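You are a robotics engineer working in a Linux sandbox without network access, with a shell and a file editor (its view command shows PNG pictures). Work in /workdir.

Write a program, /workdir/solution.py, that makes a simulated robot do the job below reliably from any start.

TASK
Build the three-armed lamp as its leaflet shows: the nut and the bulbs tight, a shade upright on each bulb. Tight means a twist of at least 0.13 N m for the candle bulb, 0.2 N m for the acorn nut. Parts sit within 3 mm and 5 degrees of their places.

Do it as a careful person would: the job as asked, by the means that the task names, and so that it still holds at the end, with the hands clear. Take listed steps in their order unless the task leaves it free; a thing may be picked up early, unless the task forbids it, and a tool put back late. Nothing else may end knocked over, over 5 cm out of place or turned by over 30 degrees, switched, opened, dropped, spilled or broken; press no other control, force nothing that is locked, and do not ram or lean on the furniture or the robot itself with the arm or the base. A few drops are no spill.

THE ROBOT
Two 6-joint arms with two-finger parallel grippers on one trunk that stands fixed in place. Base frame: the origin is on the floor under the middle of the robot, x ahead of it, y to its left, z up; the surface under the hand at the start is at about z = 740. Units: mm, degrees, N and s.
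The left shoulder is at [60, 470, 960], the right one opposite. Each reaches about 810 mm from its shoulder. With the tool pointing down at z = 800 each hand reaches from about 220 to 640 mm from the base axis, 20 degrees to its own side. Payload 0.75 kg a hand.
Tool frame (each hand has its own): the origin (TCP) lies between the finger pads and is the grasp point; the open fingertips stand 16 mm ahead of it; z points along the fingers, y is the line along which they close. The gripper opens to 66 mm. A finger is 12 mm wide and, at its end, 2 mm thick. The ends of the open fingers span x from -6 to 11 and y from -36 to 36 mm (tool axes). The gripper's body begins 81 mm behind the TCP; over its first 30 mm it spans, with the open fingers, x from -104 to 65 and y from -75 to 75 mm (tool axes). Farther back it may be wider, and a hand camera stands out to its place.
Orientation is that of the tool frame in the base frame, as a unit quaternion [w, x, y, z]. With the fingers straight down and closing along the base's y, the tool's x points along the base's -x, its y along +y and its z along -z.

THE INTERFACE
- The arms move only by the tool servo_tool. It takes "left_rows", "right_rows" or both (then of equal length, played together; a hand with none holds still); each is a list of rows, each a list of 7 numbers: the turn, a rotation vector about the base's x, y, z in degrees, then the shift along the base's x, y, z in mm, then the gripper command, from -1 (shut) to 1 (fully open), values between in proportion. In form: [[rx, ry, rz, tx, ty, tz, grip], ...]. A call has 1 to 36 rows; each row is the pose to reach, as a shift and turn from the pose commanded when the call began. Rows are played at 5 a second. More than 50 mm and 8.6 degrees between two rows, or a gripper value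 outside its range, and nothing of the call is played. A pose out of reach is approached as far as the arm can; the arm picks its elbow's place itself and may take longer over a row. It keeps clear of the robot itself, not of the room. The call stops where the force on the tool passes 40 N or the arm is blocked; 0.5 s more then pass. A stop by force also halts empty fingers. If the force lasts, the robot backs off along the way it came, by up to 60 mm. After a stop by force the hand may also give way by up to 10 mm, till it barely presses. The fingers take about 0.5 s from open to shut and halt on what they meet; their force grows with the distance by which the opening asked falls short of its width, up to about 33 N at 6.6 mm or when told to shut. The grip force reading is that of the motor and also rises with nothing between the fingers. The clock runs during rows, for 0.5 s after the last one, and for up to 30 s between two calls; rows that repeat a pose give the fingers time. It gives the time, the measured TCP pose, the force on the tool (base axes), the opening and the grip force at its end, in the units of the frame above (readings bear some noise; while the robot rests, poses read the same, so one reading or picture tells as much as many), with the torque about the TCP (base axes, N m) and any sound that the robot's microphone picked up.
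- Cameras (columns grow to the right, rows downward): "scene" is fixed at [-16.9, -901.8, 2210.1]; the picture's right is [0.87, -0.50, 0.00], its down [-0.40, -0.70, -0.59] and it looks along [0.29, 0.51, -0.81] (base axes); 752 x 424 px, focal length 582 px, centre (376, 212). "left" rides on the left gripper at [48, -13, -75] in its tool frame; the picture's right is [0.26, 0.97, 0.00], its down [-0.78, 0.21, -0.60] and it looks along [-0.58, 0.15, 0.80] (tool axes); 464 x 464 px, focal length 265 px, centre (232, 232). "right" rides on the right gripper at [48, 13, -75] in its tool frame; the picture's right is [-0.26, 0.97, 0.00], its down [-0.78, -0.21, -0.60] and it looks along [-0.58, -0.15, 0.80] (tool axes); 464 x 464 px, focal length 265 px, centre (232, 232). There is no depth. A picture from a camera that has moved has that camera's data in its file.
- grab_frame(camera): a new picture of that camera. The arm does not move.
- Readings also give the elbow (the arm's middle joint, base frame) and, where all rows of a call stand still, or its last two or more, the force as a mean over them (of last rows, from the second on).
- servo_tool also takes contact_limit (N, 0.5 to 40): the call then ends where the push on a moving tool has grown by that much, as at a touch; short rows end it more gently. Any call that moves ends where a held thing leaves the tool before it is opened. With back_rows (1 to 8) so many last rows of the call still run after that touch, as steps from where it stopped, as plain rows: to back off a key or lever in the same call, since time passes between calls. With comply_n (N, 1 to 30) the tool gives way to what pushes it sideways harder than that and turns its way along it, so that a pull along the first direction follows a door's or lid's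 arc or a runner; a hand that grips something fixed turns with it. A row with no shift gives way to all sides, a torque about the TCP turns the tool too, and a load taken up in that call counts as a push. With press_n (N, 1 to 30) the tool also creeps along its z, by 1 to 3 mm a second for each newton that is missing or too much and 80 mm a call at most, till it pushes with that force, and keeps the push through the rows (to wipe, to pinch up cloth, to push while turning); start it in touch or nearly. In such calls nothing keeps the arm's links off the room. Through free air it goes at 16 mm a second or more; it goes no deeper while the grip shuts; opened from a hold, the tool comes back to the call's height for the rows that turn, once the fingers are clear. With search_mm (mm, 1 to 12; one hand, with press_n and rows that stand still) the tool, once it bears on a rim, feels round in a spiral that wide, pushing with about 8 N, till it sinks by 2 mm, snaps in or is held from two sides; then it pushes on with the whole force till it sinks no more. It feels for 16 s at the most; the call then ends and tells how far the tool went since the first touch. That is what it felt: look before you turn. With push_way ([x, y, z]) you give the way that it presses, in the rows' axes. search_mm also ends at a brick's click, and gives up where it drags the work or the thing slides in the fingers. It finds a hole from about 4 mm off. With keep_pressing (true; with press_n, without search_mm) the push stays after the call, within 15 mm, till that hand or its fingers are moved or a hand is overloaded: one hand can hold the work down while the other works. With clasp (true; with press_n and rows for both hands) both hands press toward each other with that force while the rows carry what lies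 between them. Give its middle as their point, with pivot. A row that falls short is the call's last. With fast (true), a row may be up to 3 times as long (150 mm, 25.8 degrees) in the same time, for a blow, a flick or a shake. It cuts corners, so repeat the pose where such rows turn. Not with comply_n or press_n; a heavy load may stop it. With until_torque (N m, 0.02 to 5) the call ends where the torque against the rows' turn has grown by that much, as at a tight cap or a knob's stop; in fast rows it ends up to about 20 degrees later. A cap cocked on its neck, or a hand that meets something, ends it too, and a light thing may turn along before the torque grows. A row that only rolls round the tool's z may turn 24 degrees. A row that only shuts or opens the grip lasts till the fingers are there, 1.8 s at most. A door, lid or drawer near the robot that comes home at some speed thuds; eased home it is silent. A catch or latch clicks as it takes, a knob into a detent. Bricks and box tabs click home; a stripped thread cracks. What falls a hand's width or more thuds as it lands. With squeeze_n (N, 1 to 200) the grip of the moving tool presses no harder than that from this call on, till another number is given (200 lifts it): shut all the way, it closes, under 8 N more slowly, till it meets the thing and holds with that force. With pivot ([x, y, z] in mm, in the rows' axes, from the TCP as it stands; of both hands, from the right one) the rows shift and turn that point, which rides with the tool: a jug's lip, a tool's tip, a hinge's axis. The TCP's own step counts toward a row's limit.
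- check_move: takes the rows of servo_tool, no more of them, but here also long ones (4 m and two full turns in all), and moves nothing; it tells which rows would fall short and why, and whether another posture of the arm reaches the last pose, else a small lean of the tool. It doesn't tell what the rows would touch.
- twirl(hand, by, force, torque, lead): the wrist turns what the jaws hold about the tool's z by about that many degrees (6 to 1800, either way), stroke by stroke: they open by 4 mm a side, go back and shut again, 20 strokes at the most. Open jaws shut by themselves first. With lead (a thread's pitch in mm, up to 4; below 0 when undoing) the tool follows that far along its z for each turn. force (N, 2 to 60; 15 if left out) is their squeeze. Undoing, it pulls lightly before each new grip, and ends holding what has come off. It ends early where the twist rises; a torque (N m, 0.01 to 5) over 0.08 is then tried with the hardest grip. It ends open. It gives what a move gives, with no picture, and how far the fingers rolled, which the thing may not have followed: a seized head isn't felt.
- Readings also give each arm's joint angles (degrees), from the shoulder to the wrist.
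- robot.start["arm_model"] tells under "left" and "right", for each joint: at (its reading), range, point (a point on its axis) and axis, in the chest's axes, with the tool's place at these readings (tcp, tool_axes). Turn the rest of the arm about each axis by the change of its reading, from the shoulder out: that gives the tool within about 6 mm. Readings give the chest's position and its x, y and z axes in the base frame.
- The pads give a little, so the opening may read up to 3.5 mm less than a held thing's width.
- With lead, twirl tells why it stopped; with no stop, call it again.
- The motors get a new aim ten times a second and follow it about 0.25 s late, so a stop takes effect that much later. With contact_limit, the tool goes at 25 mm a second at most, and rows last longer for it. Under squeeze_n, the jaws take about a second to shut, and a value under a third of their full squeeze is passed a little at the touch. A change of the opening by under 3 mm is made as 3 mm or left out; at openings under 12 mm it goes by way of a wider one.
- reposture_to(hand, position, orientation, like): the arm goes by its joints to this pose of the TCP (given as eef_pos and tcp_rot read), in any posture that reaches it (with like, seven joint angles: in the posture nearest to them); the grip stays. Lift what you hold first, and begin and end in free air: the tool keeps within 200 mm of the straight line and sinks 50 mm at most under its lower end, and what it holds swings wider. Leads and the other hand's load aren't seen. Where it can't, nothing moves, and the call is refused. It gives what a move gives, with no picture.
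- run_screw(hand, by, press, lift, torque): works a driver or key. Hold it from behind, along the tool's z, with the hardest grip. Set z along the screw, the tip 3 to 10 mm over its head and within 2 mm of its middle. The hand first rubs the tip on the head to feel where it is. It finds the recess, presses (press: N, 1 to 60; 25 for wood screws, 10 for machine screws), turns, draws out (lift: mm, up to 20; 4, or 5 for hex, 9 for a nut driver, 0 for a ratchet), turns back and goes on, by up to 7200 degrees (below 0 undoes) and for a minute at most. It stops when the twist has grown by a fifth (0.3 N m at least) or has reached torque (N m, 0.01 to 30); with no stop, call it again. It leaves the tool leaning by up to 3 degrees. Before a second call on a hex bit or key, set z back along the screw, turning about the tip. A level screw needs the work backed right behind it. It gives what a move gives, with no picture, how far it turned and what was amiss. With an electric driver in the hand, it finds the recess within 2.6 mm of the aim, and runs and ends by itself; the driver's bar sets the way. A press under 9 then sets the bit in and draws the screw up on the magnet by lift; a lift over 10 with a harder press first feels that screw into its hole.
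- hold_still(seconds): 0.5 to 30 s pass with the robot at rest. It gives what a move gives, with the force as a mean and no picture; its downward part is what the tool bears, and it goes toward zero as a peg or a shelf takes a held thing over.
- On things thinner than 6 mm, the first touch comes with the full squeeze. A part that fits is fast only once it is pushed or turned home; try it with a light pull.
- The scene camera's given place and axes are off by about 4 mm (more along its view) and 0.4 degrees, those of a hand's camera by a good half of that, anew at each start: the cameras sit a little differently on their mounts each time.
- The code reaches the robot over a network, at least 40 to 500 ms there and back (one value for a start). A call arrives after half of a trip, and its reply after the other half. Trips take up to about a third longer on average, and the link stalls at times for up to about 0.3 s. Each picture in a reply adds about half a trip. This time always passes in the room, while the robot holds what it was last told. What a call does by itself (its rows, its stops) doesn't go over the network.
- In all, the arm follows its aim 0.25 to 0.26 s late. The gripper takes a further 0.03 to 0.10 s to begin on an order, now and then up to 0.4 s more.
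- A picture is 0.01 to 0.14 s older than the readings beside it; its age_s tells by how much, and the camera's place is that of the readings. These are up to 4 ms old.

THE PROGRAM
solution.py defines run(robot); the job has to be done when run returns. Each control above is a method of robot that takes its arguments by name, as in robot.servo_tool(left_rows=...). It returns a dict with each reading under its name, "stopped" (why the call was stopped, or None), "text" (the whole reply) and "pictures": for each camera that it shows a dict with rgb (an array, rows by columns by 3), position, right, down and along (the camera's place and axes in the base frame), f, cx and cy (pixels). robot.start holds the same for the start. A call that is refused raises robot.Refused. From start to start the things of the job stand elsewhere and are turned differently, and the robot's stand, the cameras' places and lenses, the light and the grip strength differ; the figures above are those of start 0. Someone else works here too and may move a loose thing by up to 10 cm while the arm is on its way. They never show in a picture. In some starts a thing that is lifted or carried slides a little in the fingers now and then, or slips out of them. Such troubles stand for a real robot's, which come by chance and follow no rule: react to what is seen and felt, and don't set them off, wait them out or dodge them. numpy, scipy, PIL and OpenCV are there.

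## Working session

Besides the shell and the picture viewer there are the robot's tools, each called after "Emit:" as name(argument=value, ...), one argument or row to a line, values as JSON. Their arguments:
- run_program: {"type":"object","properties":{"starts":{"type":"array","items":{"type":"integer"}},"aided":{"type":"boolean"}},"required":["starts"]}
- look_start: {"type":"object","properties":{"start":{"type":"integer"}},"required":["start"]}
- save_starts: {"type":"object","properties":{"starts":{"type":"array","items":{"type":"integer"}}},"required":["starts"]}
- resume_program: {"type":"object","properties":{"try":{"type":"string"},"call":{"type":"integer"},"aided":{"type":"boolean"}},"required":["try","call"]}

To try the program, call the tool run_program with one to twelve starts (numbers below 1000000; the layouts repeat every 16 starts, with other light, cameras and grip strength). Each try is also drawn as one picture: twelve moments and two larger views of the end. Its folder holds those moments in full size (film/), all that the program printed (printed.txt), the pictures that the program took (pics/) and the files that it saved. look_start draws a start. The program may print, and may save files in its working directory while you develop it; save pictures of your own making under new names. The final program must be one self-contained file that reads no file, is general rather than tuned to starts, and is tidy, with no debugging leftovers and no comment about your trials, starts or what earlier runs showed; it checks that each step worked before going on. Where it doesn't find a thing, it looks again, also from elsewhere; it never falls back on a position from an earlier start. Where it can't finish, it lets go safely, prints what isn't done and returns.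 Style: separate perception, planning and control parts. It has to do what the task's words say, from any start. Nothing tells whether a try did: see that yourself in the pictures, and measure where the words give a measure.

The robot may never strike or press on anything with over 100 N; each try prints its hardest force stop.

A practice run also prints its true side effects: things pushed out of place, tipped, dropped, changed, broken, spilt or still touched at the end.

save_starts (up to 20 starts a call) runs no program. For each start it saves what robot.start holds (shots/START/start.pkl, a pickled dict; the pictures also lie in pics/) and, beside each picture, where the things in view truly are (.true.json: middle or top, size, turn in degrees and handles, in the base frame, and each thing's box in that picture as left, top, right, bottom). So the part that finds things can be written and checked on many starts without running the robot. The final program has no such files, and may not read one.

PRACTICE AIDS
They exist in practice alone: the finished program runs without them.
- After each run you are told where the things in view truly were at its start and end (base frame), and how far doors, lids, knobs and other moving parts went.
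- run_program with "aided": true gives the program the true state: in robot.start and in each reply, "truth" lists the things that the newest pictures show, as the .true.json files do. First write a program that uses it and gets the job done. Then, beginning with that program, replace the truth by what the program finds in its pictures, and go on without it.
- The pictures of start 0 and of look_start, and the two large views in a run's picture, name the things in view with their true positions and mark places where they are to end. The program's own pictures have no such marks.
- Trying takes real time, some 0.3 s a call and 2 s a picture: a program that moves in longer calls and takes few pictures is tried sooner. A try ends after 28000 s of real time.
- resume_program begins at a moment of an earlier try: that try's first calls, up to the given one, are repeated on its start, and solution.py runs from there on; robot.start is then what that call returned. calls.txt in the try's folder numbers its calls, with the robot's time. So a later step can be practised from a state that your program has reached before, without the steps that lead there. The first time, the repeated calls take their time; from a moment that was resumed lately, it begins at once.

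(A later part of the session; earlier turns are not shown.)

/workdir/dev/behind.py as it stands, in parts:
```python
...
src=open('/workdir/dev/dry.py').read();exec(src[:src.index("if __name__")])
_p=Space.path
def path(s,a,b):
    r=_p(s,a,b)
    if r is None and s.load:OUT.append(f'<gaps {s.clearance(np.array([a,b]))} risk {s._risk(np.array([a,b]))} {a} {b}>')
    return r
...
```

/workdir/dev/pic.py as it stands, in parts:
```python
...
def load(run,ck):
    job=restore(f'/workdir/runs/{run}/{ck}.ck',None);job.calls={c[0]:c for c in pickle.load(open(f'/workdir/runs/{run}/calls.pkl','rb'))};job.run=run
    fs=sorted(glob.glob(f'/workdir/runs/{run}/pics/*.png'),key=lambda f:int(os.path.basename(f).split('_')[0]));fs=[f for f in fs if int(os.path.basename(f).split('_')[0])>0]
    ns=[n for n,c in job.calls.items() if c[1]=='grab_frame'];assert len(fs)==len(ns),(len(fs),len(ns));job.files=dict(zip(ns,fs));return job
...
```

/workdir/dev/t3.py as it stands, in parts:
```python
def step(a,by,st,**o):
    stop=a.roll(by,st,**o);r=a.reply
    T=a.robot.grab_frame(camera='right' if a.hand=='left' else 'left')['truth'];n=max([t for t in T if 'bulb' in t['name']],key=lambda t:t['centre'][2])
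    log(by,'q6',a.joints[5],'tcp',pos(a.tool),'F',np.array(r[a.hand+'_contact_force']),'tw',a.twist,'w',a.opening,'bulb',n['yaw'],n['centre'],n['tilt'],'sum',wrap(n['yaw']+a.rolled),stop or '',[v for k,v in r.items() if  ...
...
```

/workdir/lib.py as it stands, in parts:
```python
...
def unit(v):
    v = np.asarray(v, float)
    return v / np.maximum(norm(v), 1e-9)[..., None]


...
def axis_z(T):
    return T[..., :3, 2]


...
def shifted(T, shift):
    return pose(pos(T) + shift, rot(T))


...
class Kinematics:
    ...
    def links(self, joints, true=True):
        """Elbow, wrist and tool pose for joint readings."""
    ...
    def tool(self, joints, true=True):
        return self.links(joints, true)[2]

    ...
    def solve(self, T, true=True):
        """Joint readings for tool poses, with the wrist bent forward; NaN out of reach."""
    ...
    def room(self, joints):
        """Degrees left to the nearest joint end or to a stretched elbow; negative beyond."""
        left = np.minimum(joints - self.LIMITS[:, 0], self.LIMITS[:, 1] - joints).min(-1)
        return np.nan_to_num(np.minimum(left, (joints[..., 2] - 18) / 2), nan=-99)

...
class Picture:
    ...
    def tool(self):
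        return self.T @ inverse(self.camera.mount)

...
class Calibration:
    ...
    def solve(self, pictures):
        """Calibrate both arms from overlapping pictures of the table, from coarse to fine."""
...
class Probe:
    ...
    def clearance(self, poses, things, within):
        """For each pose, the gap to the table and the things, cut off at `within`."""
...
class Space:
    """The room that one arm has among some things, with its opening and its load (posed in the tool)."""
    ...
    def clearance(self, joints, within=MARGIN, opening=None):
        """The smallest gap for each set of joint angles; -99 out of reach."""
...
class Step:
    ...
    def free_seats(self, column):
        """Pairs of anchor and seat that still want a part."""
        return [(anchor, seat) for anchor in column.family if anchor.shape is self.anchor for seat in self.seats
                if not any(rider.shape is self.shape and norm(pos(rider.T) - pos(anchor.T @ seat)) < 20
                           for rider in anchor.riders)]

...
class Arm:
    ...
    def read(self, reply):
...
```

```bash
cd /workdir; export OMP_NUM_THREADS=1 OPENBLAS_NUM_THREADS=1; python - <<'E'
s=open('dev/behind.py').read()
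a=s.replace("    if r is None and s.load:OUT","    if r is None and s.load:dbg(s,a,b)\n    if 0:OUT")+""
a=a.replace("_p=Space.path","""def dbg(s,a,b):
    k=s.kinematics;e,w,t=k.links(a);print('start',e,w,pos(t),axis_z(t).round(2),'goal',pos(k.tool(b)),pos(k.tool(b)@s.load.T))
    for th in s.things[:-1]:
        g=Space(k,[th],s.opening,s.load).clearance(a[None],60)[0]
        if g<45:print('  ',th.shape.name,th.middle,round(g,1))
    for d in ([0,0,1],[-1,0,0],[-1,0,1],[0,-1,0],[-1,-1,0],[-1,-1,1],[0,1,1]):
        J=k.solve(shifted(t,np.outer(np.arange(0,201,20),unit(np.array(d,float)))));print(d,s.clearance(J,40),k.room(J))
    for m in (16,12,9):
        s.MARGIN=m;t0=time.time();r=_p(s,a,b);print(m,r,time.time()-t0)
    os._exit(0)
_p=Space.path""")
open('/tmp/d18.py','w').write(a)
b=s.replace("_p=Space.path","""_f=Job.fit_one
def fit_one(s,step,parts,spare):
    free=[pos(a.T@x) for a,x in step.free_seats(s.column)];r=_f(s,step,parts,spare)
    print('fit_one',[p.middle for p in parts],'free',free,spare,r,{a.hand:(round(p.max(),1),int(np.isfinite(p).sum())) for a,p in s.placings.items()},flush=True);return r
Job.fit_one=fit_one
_h=handy_places
def handy_places(*a):
    r=_h(*a);print('handy',len(a[1]),len(r),np.unique(pos(r).round(),axis=0).tolist());return r
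_p=Space.path""")
open('/tmp/d22.py','w').write(b)
E
(V=1 timeout 300 python -u /tmp/d18.py 18 > /tmp/a 2>&1 &  V=1 timeout 60 python -u /tmp/d22.py 22 > /tmp/b 2>&1; wait; cat /tmp/a; head -24 /tmp/b) | cut -c1-250
```

```text
lamp [372.8 191.3 740. ] [array([425.2, 288.1, 921.5]), array([262.9, 188.3, 921.5]), array([430.4,  97.6, 921.5])]
fetch shade [473.5 -81.6 777.6] left scores [-inf -inf  1.8] width 6.5 lean 33.0 tilt 33.0 [ 1.3 -inf]
fetch shade [635.1 -93.5 777.6] right scores [ 1.7 -inf] width 6.5 lean 33.0 shift to [460.  -20.  739.9]
fetch shade [460.  -20.  777.5] left scores [-inf  1.6] width 6.5 lean 33.0 tilt 33.0 [ 1.3 -inf]
start [ 208.9  219.6 1053.1] [ 361.8  -37.7 1032.8] [470.6 -40.5 865.3] [ 0.5 -0.  -0.8] goal [ 443.7  302.  1068.8] [425.2 288.1 988.3]
   sleeve board [363.9 -90.2 753.3] 31.2
   arm [411.2 129.  847.3] 40.6
   sleeve [430.4  97.6 866.7] 37.9
   bulb [262.9 188.3 921.5] 26.0
   bulb [430.4  97.6 921.5] 28.2
   shade [430.4  97.6 928.4] 15.6
[0, 0, 1] [ 15.6  21.6  20.8  22.9 -99.  -99.  -99.  -99.  -99.  -99.  -99. ] [  7.4   5.9   3.6  -1.1 -99.  -99.  -99.  -99.  -99.  -99.  -99. ]
[-1, 0, 0] [15.6 20.2 18.7 19.1 23.6 22.2 24.1 19.1 20.2 26.  29.8] [ 7.4 11.6 14.7 17.2 19.3 21.2 22.7 24.  25.2 26.1 27. ]
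[-1, 0, 1] [15.6 23.9 27.9 25.8 24.4 24.3 24.6 25.2 30.3 40.  40. ] [ 7.4  9.8 11.5 12.9 13.9 14.7 15.2 15.6 15.7 15.6 15.3]
[0, -1, 0] [ 15.6 -99.  -99.  -99.  -99.  -99.  -99.  -99.  -99.  -99.  -99. ] [  7.4 -99.  -99.  -99.  -99.  -99.  -99.  -99.  -99.  -99.  -99. ]
[-1, -1, 0] [ 15.6  19.  -99.  -99.  -99.  -99.  -99.  -99.  -99.  -99.  -99. ] [  7.4   4.4 -99.  -99.  -99.  -99.  -99.  -99.  -99.  -99.  -99. ]
[-1, -1, 1] [ 15.6  22.9 -99.  -99.  -99.  -99.  -99.  -99.  -99.  -99.  -99. ] [  7.4   4.  -99.  -99.  -99.  -99.  -99.  -99.  -99.  -99.  -99. ]
[0, 1, 1] [ 15.6   6.7  -1.9   0.8  -1.8  -3.3  -8.  -11.5  -6.2  -2.8  -5.1] [ 7.4 11.7 14.8 17.4 19.5 21.4 23.  24.3 25.5 26.5 27.4]
16 [array([ 60.2,  47.2,  35.1, -17.1,  69.3,  59.6]), array([ 47.8,  31.7,  38.9, -10. ,  77.9,  44.9]), array([ 34.6,  26.5,  57. , -26.8, 117.6, 152. ])] 5.064335346221924
12 [array([ 60.2,  47.2,  35.1, -17.1,  69.3,  59.6]), array([ 47.8,  31.7,  38.9, -10. ,  77.9,  44.9]), array([ 34.6,  26.5,  57. , -26.8, 117.6, 152. ])] 5.434957981109619
9 [array([ 62.6,  51.7,  24.9, -24.5,  81.1,  75. ]), array([ 57.4,  43.6,  27.3, -25. ,  87.1,  74.5]), array([ 34.6,  26.5,  57. , -26.8, 117.6, 152. ])] 4.18068528175354
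lamp [368. 191. 740.] [array([417.1, 289.4, 921.5]), array([258.2, 184.2, 921.5]), array([428.7,  99.3, 921.5])]
fetch shade [481.8 -80.7 777.6] left scores [-inf -inf  1.6] width 6.5 lean 33.0 tilt 33.0 [ 1.3 -inf]
fit_one [array([ 631.7, -108.6,  777.6]), array([ 644.6, -284.1,  777.6]), array([428.7,  99.2, 928.4])] free [array([417.1, 289.4, 890.8]), array([258.2, 184.2, 890.8]), array([428.7,  99.3, 890.8])] 45.0 True {'left': (np.float64(1.3), 24), 'right'
fit_one [array([ 631.7, -108.6,  777.6]), array([ 644.6, -284.1,  777.6])] free [array([417.1, 289.4, 890.8]), array([258.2, 184.2, 890.8])] 45.0 False {'left': (np.float64(1.3), 24), 'right': (np.float64(-inf), 0)}
handy 224 96 [[380.0, 660.0, 740.0], [440.0, 620.0, 740.0], [480.0, 540.0, 740.0], [520.0, 600.0, 740.0], [560.0, 540.0, 740.0], [560.0, 660.0, 740.0], [580.0, 260.0, 740.0], [600.0, 600.0, 740.0], [620.0, 100.0, 740.0], [640.0, 220.0, 740.0], [660.0
handy 240 100 [[380.0, 660.0, 740.0], [440.0, 620.0, 740.0], [480.0, 540.0, 740.0], [520.0, 600.0, 740.0], [560.0, 540.0, 740.0], [560.0, 660.0, 740.0], [580.0, 40.0, 740.0], [580.0, 260.0, 740.0], [600.0, 600.0, 740.0], [620.0, 100.0, 740.0], [640.0
fetch shade [ 644.6 -284.1  777.6] right scores [-5.5 -4.8] width 6.5 lean 46.5 tilt 46.5 [ 1.3 -4.4]
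fit_one [array([ 631.7, -108.6,  777.6]), array([258.2, 184.2, 928.4])] free [array([417.1, 289.4, 890.8]), array([258.2, 184.2, 890.8])] 0 True {'left': (np.float64(1.3), 24), 'right': (np.float64(-4.4), 2)}
fit_one [array([ 631.7, -108.6,  777.6])] free [array([417.1, 289.4, 890.8])] 45.0 False {'left': (np.float64(1.3), 24), 'right': (np.float64(-inf), 0)}
handy 240 96 [[380.0, 660.0, 740.0], [440.0, 620.0, 740.0], [480.0, 540.0, 740.0], [520.0, 600.0, 740.0], [560.0, 540.0, 740.0], [560.0, 660.0, 740.0], [580.0, 260.0, 740.0], [600.0, 600.0, 740.0], [620.0, 100.0, 740.0], [640.0, 220.0, 740.0], [660.0
fit_one [array([ 631.7, -108.6,  777.6])] free [array([417.1, 289.4, 890.8])] 0 False {'left': (np.float64(1.3), 24), 'right': (np.float64(-inf), 0)}
fetch shade [ 631.7 -108.6  777.6] right scores [5.9] width 6.5 lean 33.0 shift to [ 480.  -240.   739.9]
fit_one [array([ 480. , -240. ,  777.5])] free [array([417.1, 289.4, 890.8])] 45.0 False {'left': (np.float64(1.3), 24), 'right': (np.float64(-inf), 0)}
handy 240 80 [[420.0, 620.0, 740.0], [500.0, 600.0, 740.0], [540.0, 540.0, 740.0], [540.0, 660.0, 740.0], [580.0, 260.0, 740.0], [580.0, 600.0, 740.0], [620.0, 100.0, 740.0], [620.0, 660.0, 740.0], [640.0, 220.0, 740.0], [660.0, 580.0, 740.0]]
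fit_one [array([ 480. , -240. ,  777.5])] free [array([417.1, 289.4, 890.8])] 0 False {'left': (np.float64(1.3), 24), 'right': (np.float64(-inf), 0)}
fetch shade [ 480.  -240.   777.5] right scores [7.7] width 6.5 lean 17.5 shift to [ 480.  -240.   739.9]
fit_one [array([ 480. , -240. ,  777.5])] free [array([417.1, 289.4, 890.8])] 45.0 False {'left': (np.float64(1.3), 24), 'right': (np.float64(-inf), 0)}
handy 240 80 [[420.0, 620.0, 740.0], [500.0, 600.0, 740.0], [540.0, 540.0, 740.0], [540.0, 660.0, 740.0], [580.0, 260.0, 740.0], [580.0, 600.0, 740.0], [620.0, 100.0, 740.0], [620.0, 660.0, 740.0], [640.0, 220.0, 740.0], [660.0, 580.0, 740.0]]
fit_one [array([ 480. , -240. ,  777.5])] free [array([417.1, 289.4, 890.8])] 0 False {'left': (np.float64(1.3), 24), 'right': (np.float64(-inf), 0)}
fetch shade [ 480.  -240.   777.5] right scores [7.7] width 6.5 lean 17.5 shift to [ 480.  -240.   739.9]
fit_one [array([ 480. , -240. ,  777.5])] free [array([417.1, 289.4, 890.8])] 45.0 False {'left': (np.float64(1.3), 24), 'right': (np.float64(-inf), 0)}
fit_one [array([ 480. , -240. ,  777.5])] free [array([417.1, 289.4, 890.8])] 0 False {'left': (np.float64(1.3), 24), 'right': (np.float64(-inf), 0)}
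Trying again: no grasp was found for the shade
MISHAP no grasp was found for the shade
```

```bash
cd /workdir && ls -la . src dev && md5sum solution.py final.py && wc -l src/* final.py
```

```text
.:
total 580
drwxr-xr-x  10 agent agent   4096 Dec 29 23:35 .
drwxr-xr-x  22 root  root    4096 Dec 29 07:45 ..
-rw-r--r--   1 agent agent     49 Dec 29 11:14 .gitignore
drwxr-xr-x   2 agent agent   4096 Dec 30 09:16 __pycache__
-rwxr-xr-x   1 agent agent    168 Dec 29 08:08 build.sh
drwxr-xr-x   2 agent agent   4096 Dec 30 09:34 dev
-rwxr-xr-x   1 agent agent    201 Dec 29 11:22 dry.sh
-rw-r--r--   1 agent agent    559 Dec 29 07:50 e1.py
-rw-r--r--   1 agent agent   4391 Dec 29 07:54 e2.py
-rw-r--r--   1 agent agent 152452 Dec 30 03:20 final.py
-rwxr-xr-x   1 agent agent    166 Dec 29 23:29 final.sh
-rw-r--r--   1 agent agent   2126 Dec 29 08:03 fitk.py
-rw-r--r--   1 agent agent   1271 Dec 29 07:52 kin.py
-rw-r--r--   1 agent agent 157328 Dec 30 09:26 lib.py
-rw-r--r--   1 agent agent    608 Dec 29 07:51 m.py
-rw-r--r--   1 agent agent    710 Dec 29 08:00 ml.py
-rwxr-xr-x   1 agent agent    272 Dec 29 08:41 par.sh
drwxr-xr-x   2 agent agent   4096 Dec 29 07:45 pics
drwxr-xr-x 104 agent agent   4096 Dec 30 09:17 runs
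-rw-r--r--   1 agent agent   5095 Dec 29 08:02 sfm.py
drwxr-xr-x  31 agent agent   4096 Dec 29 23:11 shots
-rw-r--r--   1 agent agent 152452 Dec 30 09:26 solution.py
drwxr-xr-x   2 agent agent   4096 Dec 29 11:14 src
drwxr-xr-x   3 agent agent   4096 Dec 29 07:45 start0
-rw-r--r--   1 agent agent   1589 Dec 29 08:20 t.py
-rw-r--r--   1 agent agent    789 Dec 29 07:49 tt.py
-rw-r--r--   1 agent agent    272 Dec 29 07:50 u.py
drwxr-xr-x   2 agent agent   4096 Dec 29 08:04 v
-rw-r--r--   1 agent agent   2157 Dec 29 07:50 xlib.py
-rw-r--r--   1 agent agent    615 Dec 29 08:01 z.py

dev:
total 5472
drwxr-xr-x  2 agent agent    4096 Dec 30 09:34 .
drwxr-xr-x 10 agent agent    4096 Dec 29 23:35 ..
-rw-r--r--  1 agent agent     341 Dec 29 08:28 an3.py
-rw-r--r--  1 agent agent     783 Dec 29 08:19 arm.pkl
-rw-r--r--  1 agent agent    1328 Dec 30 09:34 behind.py
-rw-r--r--  1 agent agent      21 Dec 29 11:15 c.py
-rw-r--r--  1 agent agent     581 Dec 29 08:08 cal4.py
-rw-r--r--  1 agent agent     574 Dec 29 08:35 cal6.py
-rw-r--r--  1 agent agent      97 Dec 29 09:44 ck.py
-rw-r--r--  1 agent agent     818 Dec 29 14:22 cl.py
-rw-r--r--  1 agent agent     717 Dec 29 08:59 cs.py
-rw-r--r--  1 agent agent 3388736 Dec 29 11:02 cs2.npy
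-rw-r--r--  1 agent agent    1445 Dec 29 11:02 cs2.py
-rw-r--r--  1 agent agent    1284 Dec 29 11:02 cs3.py
-rw-r--r--  1 agent agent    1212 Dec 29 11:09 det.py
-rw-r--r--  1 agent agent    1659 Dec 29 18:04 drop.py
-rw-r--r--  1 agent agent     482 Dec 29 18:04 dropr.py
-rw-r--r--  1 agent agent    4374 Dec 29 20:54 dry.py
-rw-r--r--  1 agent agent    6041 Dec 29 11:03 dv.py
-rw-r--r--  1 agent agent    2370 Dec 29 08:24 e3.py
-rw-r--r--  1 agent agent    1394 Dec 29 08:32 e4.py
-rw-r--r--  1 agent agent     590 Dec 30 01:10 ends.py
-rw-r--r--  1 agent agent     406 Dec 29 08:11 fitk2.py
-rw-r--r--  1 agent agent    1702 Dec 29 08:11 fitk3.py
-rw-r--r--  1 agent agent     441 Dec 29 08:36 fix1.py
-rw-r--r--  1 agent agent    1627 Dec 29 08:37 fix2.py
-rw-r--r--  1 agent agent     902 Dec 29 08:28 grip1.py
-rw-r--r--  1 agent agent     335 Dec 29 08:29 grip2.py
-rw-r--r--  1 agent agent    4314 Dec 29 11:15 h.py
-rw-r--r--  1 agent agent   56528 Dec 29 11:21 layouts.pkl
-rw-r--r--  1 agent agent    1109 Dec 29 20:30 ld.py
-rw-r--r--  1 agent agent    1362 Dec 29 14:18 lg.py
-rw-r--r--  1 agent agent  171157 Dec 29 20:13 loads_025_start129.pkl
-rw-r--r--  1 agent agent  130062 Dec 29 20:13 loads_025_start130.pkl
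-rw-r--r--  1 agent agent  126380 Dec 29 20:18 loads_025_start131.pkl
-rw-r--r--  1 agent agent  157872 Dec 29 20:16 loads_025_start132.pkl
-rw-r--r--  1 agent agent  148813 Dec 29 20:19 loads_025_start134.pkl
-rw-r--r--  1 agent agent  148550 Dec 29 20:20 loads_025_start136.pkl
-rw-r--r--  1 agent agent  146602 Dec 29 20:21 loads_026_start137.pkl
-rw-r--r--  1 agent agent  170103 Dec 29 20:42 loads_026_start139.pkl
-rw-r--r--  1 agent agent  210282 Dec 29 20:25 loads_026_start141.pkl
-rw-r--r--  1 agent agent  126794 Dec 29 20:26 loads_026_start142.pkl
-rw-r--r--  1 agent agent  177666 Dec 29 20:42 loads_026_start143.pkl
-rw-r--r--  1 agent agent  161906 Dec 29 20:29 loads_026_start147.pkl
-rw-r--r--  1 agent agent    1013 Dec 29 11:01 miss.py
-rw-r--r--  1 agent agent     589 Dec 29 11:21 mklay.py
-rw-r--r--  1 agent agent    1787 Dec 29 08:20 models0.py
-rw-r--r--  1 agent agent    1074 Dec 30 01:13 nutdrift.py
-rw-r--r--  1 agent agent    2056 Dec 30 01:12 nutfit.py
-rw-r--r--  1 agent agent     592 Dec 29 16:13 ov.py
-rw-r--r--  1 agent agent    1772 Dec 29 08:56 p1.py
-rw-r--r--  1 agent agent     948 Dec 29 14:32 pic.py
-rw-r--r--  1 agent agent     908 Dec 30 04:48 pick.py
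-rw-r--r--  1 agent agent    1631 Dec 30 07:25 rep266.py
-rw-r--r--  1 agent agent    1815 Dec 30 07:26 rep266b.py
-rw-r--r--  1 agent agent    1681 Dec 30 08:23 rep266c.py
-rw-r--r--  1 agent agent    2331 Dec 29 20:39 replay.py
-rwxr-xr-x  1 agent agent     171 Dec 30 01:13 res.sh
-rw-r--r--  1 agent agent     822 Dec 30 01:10 seq.py
-rw-r--r--  1 agent agent    1270 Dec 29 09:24 site.py
-rw-r--r--  1 agent agent    2311 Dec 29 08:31 survey_opt.py
-rw-r--r--  1 agent agent    1625 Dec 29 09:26 t1.py
-rw-r--r--  1 agent agent    1131 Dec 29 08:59 t2.py
-rw-r--r--  1 agent agent    1617 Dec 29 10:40 t3.py
-rw-r--r--  1 agent agent    1138 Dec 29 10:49 t4.py
-rw-r--r--  1 agent agent    2594 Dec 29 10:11 tl.py
-rw-r--r--  1 agent agent    2074 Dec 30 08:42 topple.py
-rw-r--r--  1 agent agent    1008 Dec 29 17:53 tw.py
-rw-r--r--  1 agent agent    2199 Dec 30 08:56 wary.py
-rw-r--r--  1 agent agent     793 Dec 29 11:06 why.py
-rw-r--r--  1 agent agent    1122 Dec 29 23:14 x_drop.py
-rw-r--r--  1 agent agent     329 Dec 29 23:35 x_last.py
-rw-r--r--  1 agent agent     412 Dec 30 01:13 x_nut.py
-rw-r--r--  1 agent agent    1739 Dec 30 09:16 x_right.py

src:
total 192
drwxr-xr-x  2 agent agent  4096 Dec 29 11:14 .
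drwxr-xr-x 10 agent agent  4096 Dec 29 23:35 ..
-rw-r--r--  1 agent agent  7523 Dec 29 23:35 a_geometry.py
-rw-r--r--  1 agent agent 13254 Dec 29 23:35 b_shapes.py
-rw-r--r--  1 agent agent  4367 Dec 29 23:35 c_parts.py
-rw-r--r--  1 agent agent 14432 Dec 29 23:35 d_pictures.py
-rw-r--r--  1 agent agent  9086 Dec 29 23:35 e_fitting.py
-rw-r--r--  1 agent agent 15681 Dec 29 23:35 f_finding.py
-rw-r--r--  1 agent agent 10206 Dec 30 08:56 h_clearance.py
-rw-r--r--  1 agent agent 19582 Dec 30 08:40 i_grasps.py
-rw-r--r--  1 agent agent  7950 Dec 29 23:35 j_site.py
-rw-r--r--  1 agent agent  2648 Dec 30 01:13 k_leaflet.py
-rw-r--r--  1 agent agent 11509 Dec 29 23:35 m_control.py
-rw-r--r--  1 agent agent  5556 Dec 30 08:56 p_cell.py
-rw-r--r--  1 agent agent  4853 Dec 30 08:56 q_looking.py
-rw-r--r--  1 agent agent  8114 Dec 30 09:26 r_handling.py
-rw-r--r--  1 agent agent  9576 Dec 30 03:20 s_mounting.py
-rw-r--r--  1 agent agent 12991 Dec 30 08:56 t_job.py
5ada806673b8e3e0f45518821f3e4ae8  solution.py
5ada806673b8e3e0f45518821f3e4ae8  final.py
   210 src/a_geometry.py
   276 src/b_shapes.py
    77 src/c_parts.py
   279 src/d_pictures.py
   157 src/e_fitting.py
   298 src/f_finding.py
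   203 src/h_clearance.py
   353 src/i_grasps.py
   139 src/j_site.py
    49 src/k_leaflet.py
   238 src/m_control.py
   121 src/p_cell.py
   100 src/q_looking.py
   170 src/r_handling.py
   198 src/s_mounting.py
   252 src/t_job.py
  3045 final.py
  6165 total
```

```bash
cd /workdir && cp final.py /tmp/final_v1.py && cp final.py /workdir/dev/final_v1.py && cat src/h_clearance.py src/t_job.py
```

```text
# ======================================================================================
# Planning: clearance and paths
# ======================================================================================

class Probe:
    """Points of a moving body, in small clusters so that far things are ruled out quickly."""

    def __init__(self, points, spacing, padding=0.0):
        seeds = points[thinned(points, spacing)]
        owner = norm(points[:, None] - seeds).argmin(1)
        self.clusters = np.array([np.resize(points[owner == k], (np.bincount(owner).max(), 3))
                                  for k in range(len(seeds))])
        self.centres = self.clusters.mean(1)
        self.radii = norm(self.clusters - self.centres[:, None]).max(1)
        self.points, self.padding = points, padding

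    def clearance(self, poses, things, within):
        """For each pose, the gap to the table and the things, cut off at `within`."""
        reach = within + self.padding
        gaps = np.minimum((poses[:, 2, :3] @ self.points.T).min(1) + poses[:, 2, 3] - TABLE_Z, reach)
        centres = apply(poses, self.centres)
        for thing in things:
            least = thing.distance(centres, reach + self.radii.max() + 1) - self.radii
            rows, columns = np.nonzero(least < gaps[:, None])
            if len(rows):
                np.minimum.at(gaps, rows, thing.distance(apply(poses[rows], self.clusters[columns]), reach).min(1))
        return gaps - self.padding


def finger_probe(shape):
    skin = shape.pieces[0].surface(1.5)[0]
    tip = skin[skin[:, 2] > -4]
    return Probe(np.vstack([tip[thinned(tip, 2.5)], shape.points]), 16)


FINGER_PROBES = [finger_probe(shape) for shape in FINGERS]
PALM_PROBE = Probe(PALM.points, 36, 4)
LINK_PROBE = Probe(np.outer(np.arange(0, 301, 20), Z), 50, 46)


@functools.cache
def load_probe(shape):
    return Probe(shape.points, 20)


def hand_clearance(tools, openings, things, within):
    """The gap that fingers and palm keep at these tool poses."""
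    half = np.broadcast_to(openings, len(tools))[:, None] * Y / 2
    gaps = [probe.clearance(tools @ pose(half * side), things, within) for probe, side in zip(FINGER_PROBES, (1, -1))]
    return np.minimum.reduce([*gaps, PALM_PROBE.clearance(tools, things, within)])


def forearm_pose(elbow, wrist):
    return pose(elbow, frame(wrist - elbow, np.cross(wrist - elbow, [0.01, 0.02, 1])))


def hand_body(tool, opening):
    return [*fingers(tool, opening), Thing(PALM, tool)]


def arm_body(kinematics, joints, opening):
    """An arm as things that the other one has to avoid."""
    elbow, wrist, tool = kinematics.links(joints)
    return [*hand_body(tool, opening), Thing(LINK, forearm_pose(elbow, wrist))]


class Space:
    """The room that one arm has among some things, with its opening and its load (posed in the tool)."""

    MARGIN = 22.0

    def __init__(self, kinematics, things, opening, load=None, table=None):
        self.kinematics, self.opening, self.load, self.table = kinematics, opening, load, table
        self.things = [*things, Thing(BOUNDS, pose())]
        self.most_lean = MOST_LEAN.get(load.shape, 180) if load and opening < 30 else 180  # a narrow pinch swings

    def clearance(self, joints, within=MARGIN, opening=None):
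        """The smallest gap for each set of joint angles; -99 out of reach."""
        result = np.full(len(joints), -99.0)
        valid = self.kinematics.room(joints) > -1.5
        if valid.any():
            elbow, wrist, tools = self.kinematics.links(joints[valid])
            openings = np.broadcast_to(self.opening if opening is None else opening, len(joints))[valid]
            gaps = [hand_clearance(tools, openings, self.things, within),
                    LINK_PROBE.clearance(forearm_pose(elbow, wrist), self.things, within)]
            if self.load:
                gaps.append(load_probe(self.load.shape).clearance(tools @ self.load.T, self.things, within))
            result[valid] = np.minimum.reduce(gaps)
        return result

    def line_clearance(self, starts, shifts, steps, within=8.0, opening=None):
        """The smallest gap while tool poses go straight by these shifts; -99 where they cannot."""
        gaps, before = np.full(len(starts), float(within)), None
        for share in np.linspace(0, 1, steps):
            joints = self.kinematics.solve(shifted(starts, shifts * share))
            if before is not None:
                joints[~(np.abs(joints - before).max(1) < 40)] = np.nan
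            joints[gaps < -3] = np.nan
            gaps, before = np.minimum(gaps, self.clearance(joints, within, opening)), joints
        return gaps

    def _parted(self, ends):
        """This room in parts: one for each thing that the arm reaches into at these joints, and one for the rest.

        Judged part by part, leaving one thing gives no leave to pass through another.
        """
        def among(things):
            return Space(self.kinematics, things, self.opening, self.load)

        things, bare = self.things[:-1], np.minimum(among([]).clearance(ends), 0)
        if (self.clearance(ends) >= bare).all():
            return [self]
        entered = [thing for thing in things if (among([thing]).clearance(ends) < bare).any()]
        return [among([thing for thing in things if thing not in entered]), *(among([thing]) for thing in entered)]

    def retreat(self, joints):
        """The tool pose to which a hand close to something best goes straight; None where it need not or cannot."""
        kinematics, tool = self.kinematics, self.kinematics.tool(joints)
        homeward = unit((kinematics.shoulder - pos(tool)) * [1, 1, 0])
        goals = np.array([kinematics.backed(tool, back) for back in (40, 70)]
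                         + [shifted(tool, (Z + homeward * lean) * rise)
                            for rise in (25, 45, 90, 135) for lean in (0, 0.4, 1.5)])
        lines = kinematics.solve(nudged(tool, np.linspace(0, 1, 19)[:, None, None] * difference(goals, tool)))
        parts = [np.maximum(room.clearance(lines.reshape(-1, 6), 12), -12).reshape(len(lines), -1)
                 for room in self._parted(joints[None])]
        gains = sum(2 * gaps[1:].min(0) + gaps[1:5].mean(0) + gaps[-1] - 4 * gaps[0] for gaps in parts)
        usable = (np.abs(np.diff(lines, axis=0)).max((0, 2)) < 15) & (gains > 0) & (np.min(parts, 0)[0] < 8)
        scores = np.where(usable, gains - norm(pos(goals) - pos(tool)) / 100, -np.inf)
        return goals[scores.argmax()] if usable.any() else None

    def _risk(self, joints):
        """How far a load goes beyond its bounds: over the table's edge, or leaning."""
        if not self.load:
            return np.zeros(len(joints))
        poses = self.kinematics.tool(joints) @ self.load.T
        outside = self.table.distance(apply(poses, self.load.shape.middle[None])[:, 0]) + 25
        return np.maximum(np.maximum(outside, angle_between(axis_z(poses), Z) - self.most_lean), 0)

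    def _stations(self, start, goal, count, risk):
        """Free joint angles round and above the straight way."""
        random = np.random.default_rng(count)
        between = start + (goal - start) * np.clip(random.uniform(-0.3, 1.3, (count * 8, 1)), 0, 1)
        scales = random.uniform(0.1, 1, (len(between), 1))
        tools = self.kinematics.tool(between)
        turns = random.normal(size=(len(tools), 3)) * 30
        if self.most_lean < 180:
            tools[:, :3, :3] = np.array([turn_onto(axis, Z) for axis in axis_z(tools @ self.load.T)]) @ rot(tools)
            turns *= Z
        shifts = random.normal(size=(len(tools), 3)) * [110, 110, 70] + Z * 110
        ends = self.kinematics.tool(np.array([start, goal]))
        tools = [shifted(ends, Z * 45), shifted(ends, Z * 100), ends @ pose(-Z * 60),
                 nudged(tools, np.hstack([turns, shifts]) * scales)]
        joints = self.kinematics.solve(np.concatenate(tools))
        joints = joints[self.kinematics.room(joints) > 2]
        return joints[(self.clearance(joints) > self.MARGIN - 0.1) & (self._risk(joints) < risk)][:count]

    def path(self, start, goal):
        """Joint waypoints from start to goal, or None. Tight ends may be left and entered gradually."""
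        ends = np.array([start, goal])
        end_tools, risk = self.kinematics.tool(ends), self._risk(ends).max() + 4
        rooms = [(room, room.clearance(ends)) for room in self._parted(ends)]

        def is_free(a, b):
            joints = np.linspace(a, b, int(travel(a, b) / 14) + 3)[1:-1]
            steps = difference(self.kinematics.tool(joints)[:, None], end_tools)
            growth = 0.15 * (norm(steps[..., 3:]) + norm(steps[..., :3])) - 3
            return self._risk(joints).max() < risk and all(
                (room.clearance(joints[k::3]) > np.minimum((end_gaps + growth[k::3]).min(1), self.MARGIN - 2)).all()
                for k in (1, 0, 2) for room, end_gaps in rooms)

        if is_free(start, goal):
            return [goal]
        for count in (40, 150):
            nodes = np.vstack([ends, self._stations(start, goal, count, risk)])
            costs, checked = travel(nodes[:, None], nodes) + 60, set()
            costs[0, 1] = costs[1, 0] = np.inf
            while len(checked) < 4 * count:
                lengths, before = dijkstra(costs, indices=1, return_predecessors=True)
                if np.isinf(lengths[0]):
                    break
                route = [0]
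                while route[-1] != 1:
                    route.append(before[route[-1]])
                for i, j in zip(route, route[1:]):
                    if (i, j) not in checked:
                        checked |= {(i, j)}
                        if not is_free(nodes[i], nodes[j]):
                            costs[i, j] = costs[j, i] = np.inf
                            costs[:, [i, j]] += 25  # so that the search turns to other stations
                            break
                else:
                    return list(nodes[route[1:]])
        return None


MOST_LEAN = {COLUMN: 6, SHADE: 20}


def travel(a, b):
    """Roughly how far the hand's corners go between two sets of joint angles."""
    return norm((a - b) * [9, 9, 7, 3.5, 3.5, 2])


# ======================================================================================
# The job
# ======================================================================================

class Job:
    """Works through the leaflet; what comes next always follows from what is on the lamp."""

    def __init__(self, robot):
        self.cell = Cell(robot)
        self.site = None  # where the column is to stand
        self.tight = []  # the parts that have been screwed tight
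        self.shifted = []  # the parts that have been carried to another place on the table, once for each time
        self.relayed = []  # the shades that have been moved on from one bulb to another
        self.placings = {}  # for each arm, how well it can mount the next part with each kind of grasp
        self.upset = True  # the hands and the things have to be seen to before going on

    @property
    def column(self):
        return self.cell.column

    @property
    def loose(self):
        lamp = self.column.family
        return [thing for thing in self.cell.things if thing.shape not in STANDING and thing not in lamp]

    def places_for(self, part, shoulders=SHOULDERS, count=14):
        site = self.column.T if self.site is None else self.site
        return spare_places(part, self.cell.besides(part), self.cell.table, self.column.T, site, shoulders, count)

    def shift_one(self, parts, places_for=None):
        """Carry one of these parts to a free place, or to one that `places_for` gives it; returns whether it did."""
        cell, places_for = self.cell, places_for or self.places_for
        plans = [(*plan_shift(cell.arms, part, cell.besides(part), places_for(part), cell.tried), part)
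                 for part in parts if self.shifted.count(part) < 3 + 2 * is_toppled(part)]
        _, arm, grasp, place, part = max(plans, key=lambda plan: plan[0], default=[None] * 5)
        if arm is None:
            return False
        note("fetch", part.shape.name, part.middle, arm.hand, "scores", np.array([p[0] for p in plans]), "width", grasp.width, "lean", angle_between(axis_z(part.T @ grasp.T), -Z), "shift to", pos(place))
        self.shifted.append(part)
        pick_up(cell, arm, part, grasp)
        put_down(cell, arm, place)
        return True

    def bring_to_hand(self, parts, placings):
        """Carry one of these parts to where an arm can take it straight to its seat; returns whether it did."""
        def handy(part):
            places = self.places_for(part, [arm.kinematics.shoulder[:2] for arm in placings], 30)
            return handy_places(part.shape, places, self.cell.besides(part), placings)

        return bool(placings) and self.shift_one(parts, handy)

    def stand_up(self, shades):
        """Stand one of these toppled shades up, or else turn its narrow end to an arm; returns whether it did."""
        def upright(shade):
            return self.places_for(Thing(SHADE, pose(pos(shade.T))))

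        def facing(shade):
            places = self.places_for(shade)
            homeward = SHOULDERS[(pos(places)[:, 1] < 0).astype(int)] - pos(places)[:, :2]
            return places[dot(axis_z(places)[:, :2], unit(homeward)) > 0.75]

        return self.shift_one(shades, upright) or self.shift_one(shades, facing)

    def stand_column(self):
        """One move towards having the column in reach, with room round it; returns whether one was needed."""
        cell, column, loose = self.cell, self.column, self.loose
        fixed = cell.besides(column, *loose)
        if self.site is None:
            self.site = choose_site(column, fixed, loose, cell.table)
        if self.site is None:
            raise Mishap("no place was found to build the lamp")
        there = norm(pos(column.T) - pos(self.site)) < 25 and thread_reach(column.T) < FARTHEST_THREAD
        site = column.T if there else self.site
        if self.shift_one([part for part in loose
                           if in_the_way(part, column.T, site) or out_of_reach(cell.arms, part, fixed, site)]):
            return True
        if not there:
            haul(cell, column, site)
        return not there

    def fit_one(self, step, parts, spare):
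        """Put the handiest of these parts at a free seat, or clear what lies on it; returns whether there was a way.

        An arm has to reach `spare` mm higher over the seat than the part needs.
        """
        cell, seats, rise = self.cell, step.free_seats(self.column), step.depth + 22
        goals = np.array([anchor.T @ seat for anchor, seat in seats])
        goals = np.vstack([goals, goals @ SLEEVE.flip]) if step.shape is SLEEVE else goals
        placings = {arm: placing_scores(arm.kinematics, step.shape, goals, cell.besides(*parts), rise + spare)
                    for arm in cell.arms}
        merits = hardest_first(step.shape, parts, placings)
        self.placings = {arm: (scores + merits[:, None]).max(0) for arm, scores in placings.items()}
        plans = [(*plan_pick(cell.arms, part, cell.besides(part), self.placings, cell.tried), part) for part in parts]
        _, arm, grasp, part = max(plans, key=lambda plan: plan[0])
        if arm is None:
            return False
        if self.shift_one([other for other in self.loose if other is not part and burial(part, [other]) > 0.7]):
            return True
        note("fetch", part.shape.name, part.middle, arm.hand, "scores", np.array([p[0] for p in plans]), "width", grasp.width, "lean", angle_between(axis_z(part.T @ grasp.T), -Z), "tilt", angle_between(axis_z(grasp.T), -Z), np.array([p.max() for p in self.placings.values()]))
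        self.relayed += [part] * (part not in self.loose)
        self.dismount(part)
        arm, goal = fetch(cell, arm, part, grasp, goals, merits, rise)
        if axis_z(goal)[2] < 0:
            goal, arm.load.T = goal @ SLEEVE.flip, arm.load.T @ SLEEVE.flip
        anchor, _ = min(seats, key=lambda pair: norm(pos(pair[0].T @ pair[1]) - pos(goal)))
        mount(cell, arm, step, anchor, inverse(anchor.T) @ goal)
        return True

    def dismount(self, part):
        """Count a part as loose again."""
        for anchor in self.cell.things:
            anchor.riders = [rider for rider in anchor.riders if rider is not part]

    def relay(self, step, arm, spare):
        """Move a mounted shade on to a seat that only this arm reaches, from one that the other arm can fill again."""
        cell, other, rise = self.cell, self.cell.other(arm).kinematics, step.depth + 22 + spare
        shades = [part for part in self.column.family if part.shape is step.shape is SHADE and part not in self.relayed
                  and np.isfinite(placing_scores(other, SHADE, part.T[None], cell.besides(part), rise)).any()]
        return bool(shades) and self.fit_one(step, shades, spare)

    def add_part(self, step):
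        """Mount one part of a step, or else make that easier."""
        parts = [part for part in self.loose if part.shape is step.shape]
        if not parts:
            raise Mishap(f"no {step.shape.name} was found")
        spare = 45.0 * (step.shape is SHADE)  # a shade swings a little in the fingers, and cannot be passed on
        if self.stand_up(list(filter(is_toppled, parts))) or self.fit_one(step, parts, spare):
            return
        able = {arm: scores for arm, scores in self.placings.items() if np.isfinite(scores).any()}
        near = [other for other in self.loose if other not in parts
                and min(other.distance(apply(part.T, part.shape.points), 70).min() for part in parts) < 70]
        if not (len(able) == 1 and self.relay(step, *able, spare) or self.bring_to_hand(parts, able)
                or spare and self.fit_one(step, parts, 0) or self.shift_one(near) or self.shift_one(parts)):
            raise Mishap(f"no grasp was found for the {step.shape.name}")

    def next_move(self):
        """Do the next thing that the lamp lacks; returns whether it lacked any."""
        column = self.column
        if not column.riders and self.stand_column():
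            return True
        for step in STEPS:
            for anchor, part in [(anchor, part) for anchor in column.family for part in anchor.riders]:
                if part.shape is step.shape and step.thread and part not in self.tight:
                    tighten(self.cell, part, step, anchor)
                    self.tight.append(part)
                    return True
            if step.free_seats(column):
                self.add_part(step)
                return True
        return False

    def review(self):
        """Look the finished lamp over: each shade must still sit upright on its bulb."""
        cell = self.cell
        bulbs = [part for part in self.column.family if part.shape is BULB]
        for bulb, shade in [(bulb, shade) for bulb in bulbs for shade in bulb.riders]:
            cell.spots = [shade.middle]
            pictures = look_at(cell, shade.middle, 2)
            if pictures and not inspect(cell, shade, STEPS[-1], bulb, STEPS[-1].seats[0], pictures):
                self.dismount(shade)
                raise Mishap("a shade no longer sits on its bulb")

    def take_bearings(self):
        """Look again; any loose part that is found at a free seat counts as mounted, also one not yet tight."""
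        for thing in self.cell.things:
            if thing.shape in (NUT, BULB) and thing not in self.tight:
                self.dismount(thing)
        look_again(self.cell)
        for step in STEPS:
            for (anchor, seat), part in itertools.product(step.free_seats(self.column), self.loose):
                if part.shape is step.shape and step.is_seated(part.T, anchor.T @ seat, 1.3):
                    anchor.riders.append(part)

    def free_hands(self):
        """After a mishap: back both hands off, and put down what they still hold."""
        cell = self.cell
        for arm in cell.arms:
            if arm.load and arm.load.shape is COLUMN:
                let_go(cell, arm)
            elif arm.load:
                check_hold(cell, arm)
            if not arm.load:
                arm.open_to(opening_for(arm.opening))
            cell.back_off(arm)
        for arm in cell.arms:
            if arm.load:
                self.unload(arm)

    def unload(self, arm):
        """Put an arm's load on the table: as it lay before, or else as low as the hand can hold it."""
        cell, held = self.cell, arm.carried
        leans = [turn_onto(axis_z(arm.tool), way) for way in -heading(np.arange(0, 360, 45), 40)] + [np.eye(3)]
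        ways = [arm.source] + [Thing(held.shape, pose(pos(held.T), lean @ rot(held.T))) for lean in leans]
        for lying in sorted(ways, key=lambda way: resting_height(way) - 12 * (way is arm.source)):
            place = plan_place(arm, inverse(arm.load.T), self.places_for(lying), cell.things, LIFT)
            if place is not None:
                spots = cell.spots
                put_down(cell, arm, place)
                cell.spots += spots
                return
        raise Mishap(f"no place was found to put the {held.shape.name} down")

    def undone(self):
        """What the lamp still lacks, in words."""
        lamp = [part for thing in self.cell.things if thing.shape is COLUMN for part in thing.family]
        wants = []
        for step in STEPS:
            total = sum(group.get(step.shape, 0) for group in STOCK)
            done = sum(part.shape is step.shape and (not step.thread or part in self.tight) for part in lamp)
            if done < total:
                wants.append(f"{total - done} x {step.shape.name}")
        return wants + [f"putting the {arm.load.shape.name} down" for arm in self.cell.arms if arm.load]

    def work(self):
        """Go on until the lamp is whole, or until the mishaps show that it will not be."""
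        in_a_row = 0
        for _ in range(150):
            try:
                if self.upset:
                    self.free_hands()
                    self.take_bearings()
                    self.upset = False
                mark(self)
                if not self.next_move():
                    self.review()
                    break
                in_a_row = 0
            except Exception as mishap:
                print(f"Trying again: {mishap}")
                note("MISHAP", mishap, trace=True)
                self.upset, in_a_row = True, in_a_row + 1
                if in_a_row == 9:
                    break

    def stand_clear(self):
        """End with both hands empty and away from the lamp."""
        parkings = [functools.partial(self.cell.park, arm) for arm in self.cell.arms]
        for move in [self.free_hands] * self.upset + parkings:
            try:
                move()
            except Exception as mishap:
                print(f"While standing clear: {mishap}")


def run(robot):
    job = Job(robot)
    job.work()
    job.stand_clear()
    wants = job.undone()
    print("Not done: " + ", ".join(wants) if wants else "The lamp is built.")
```

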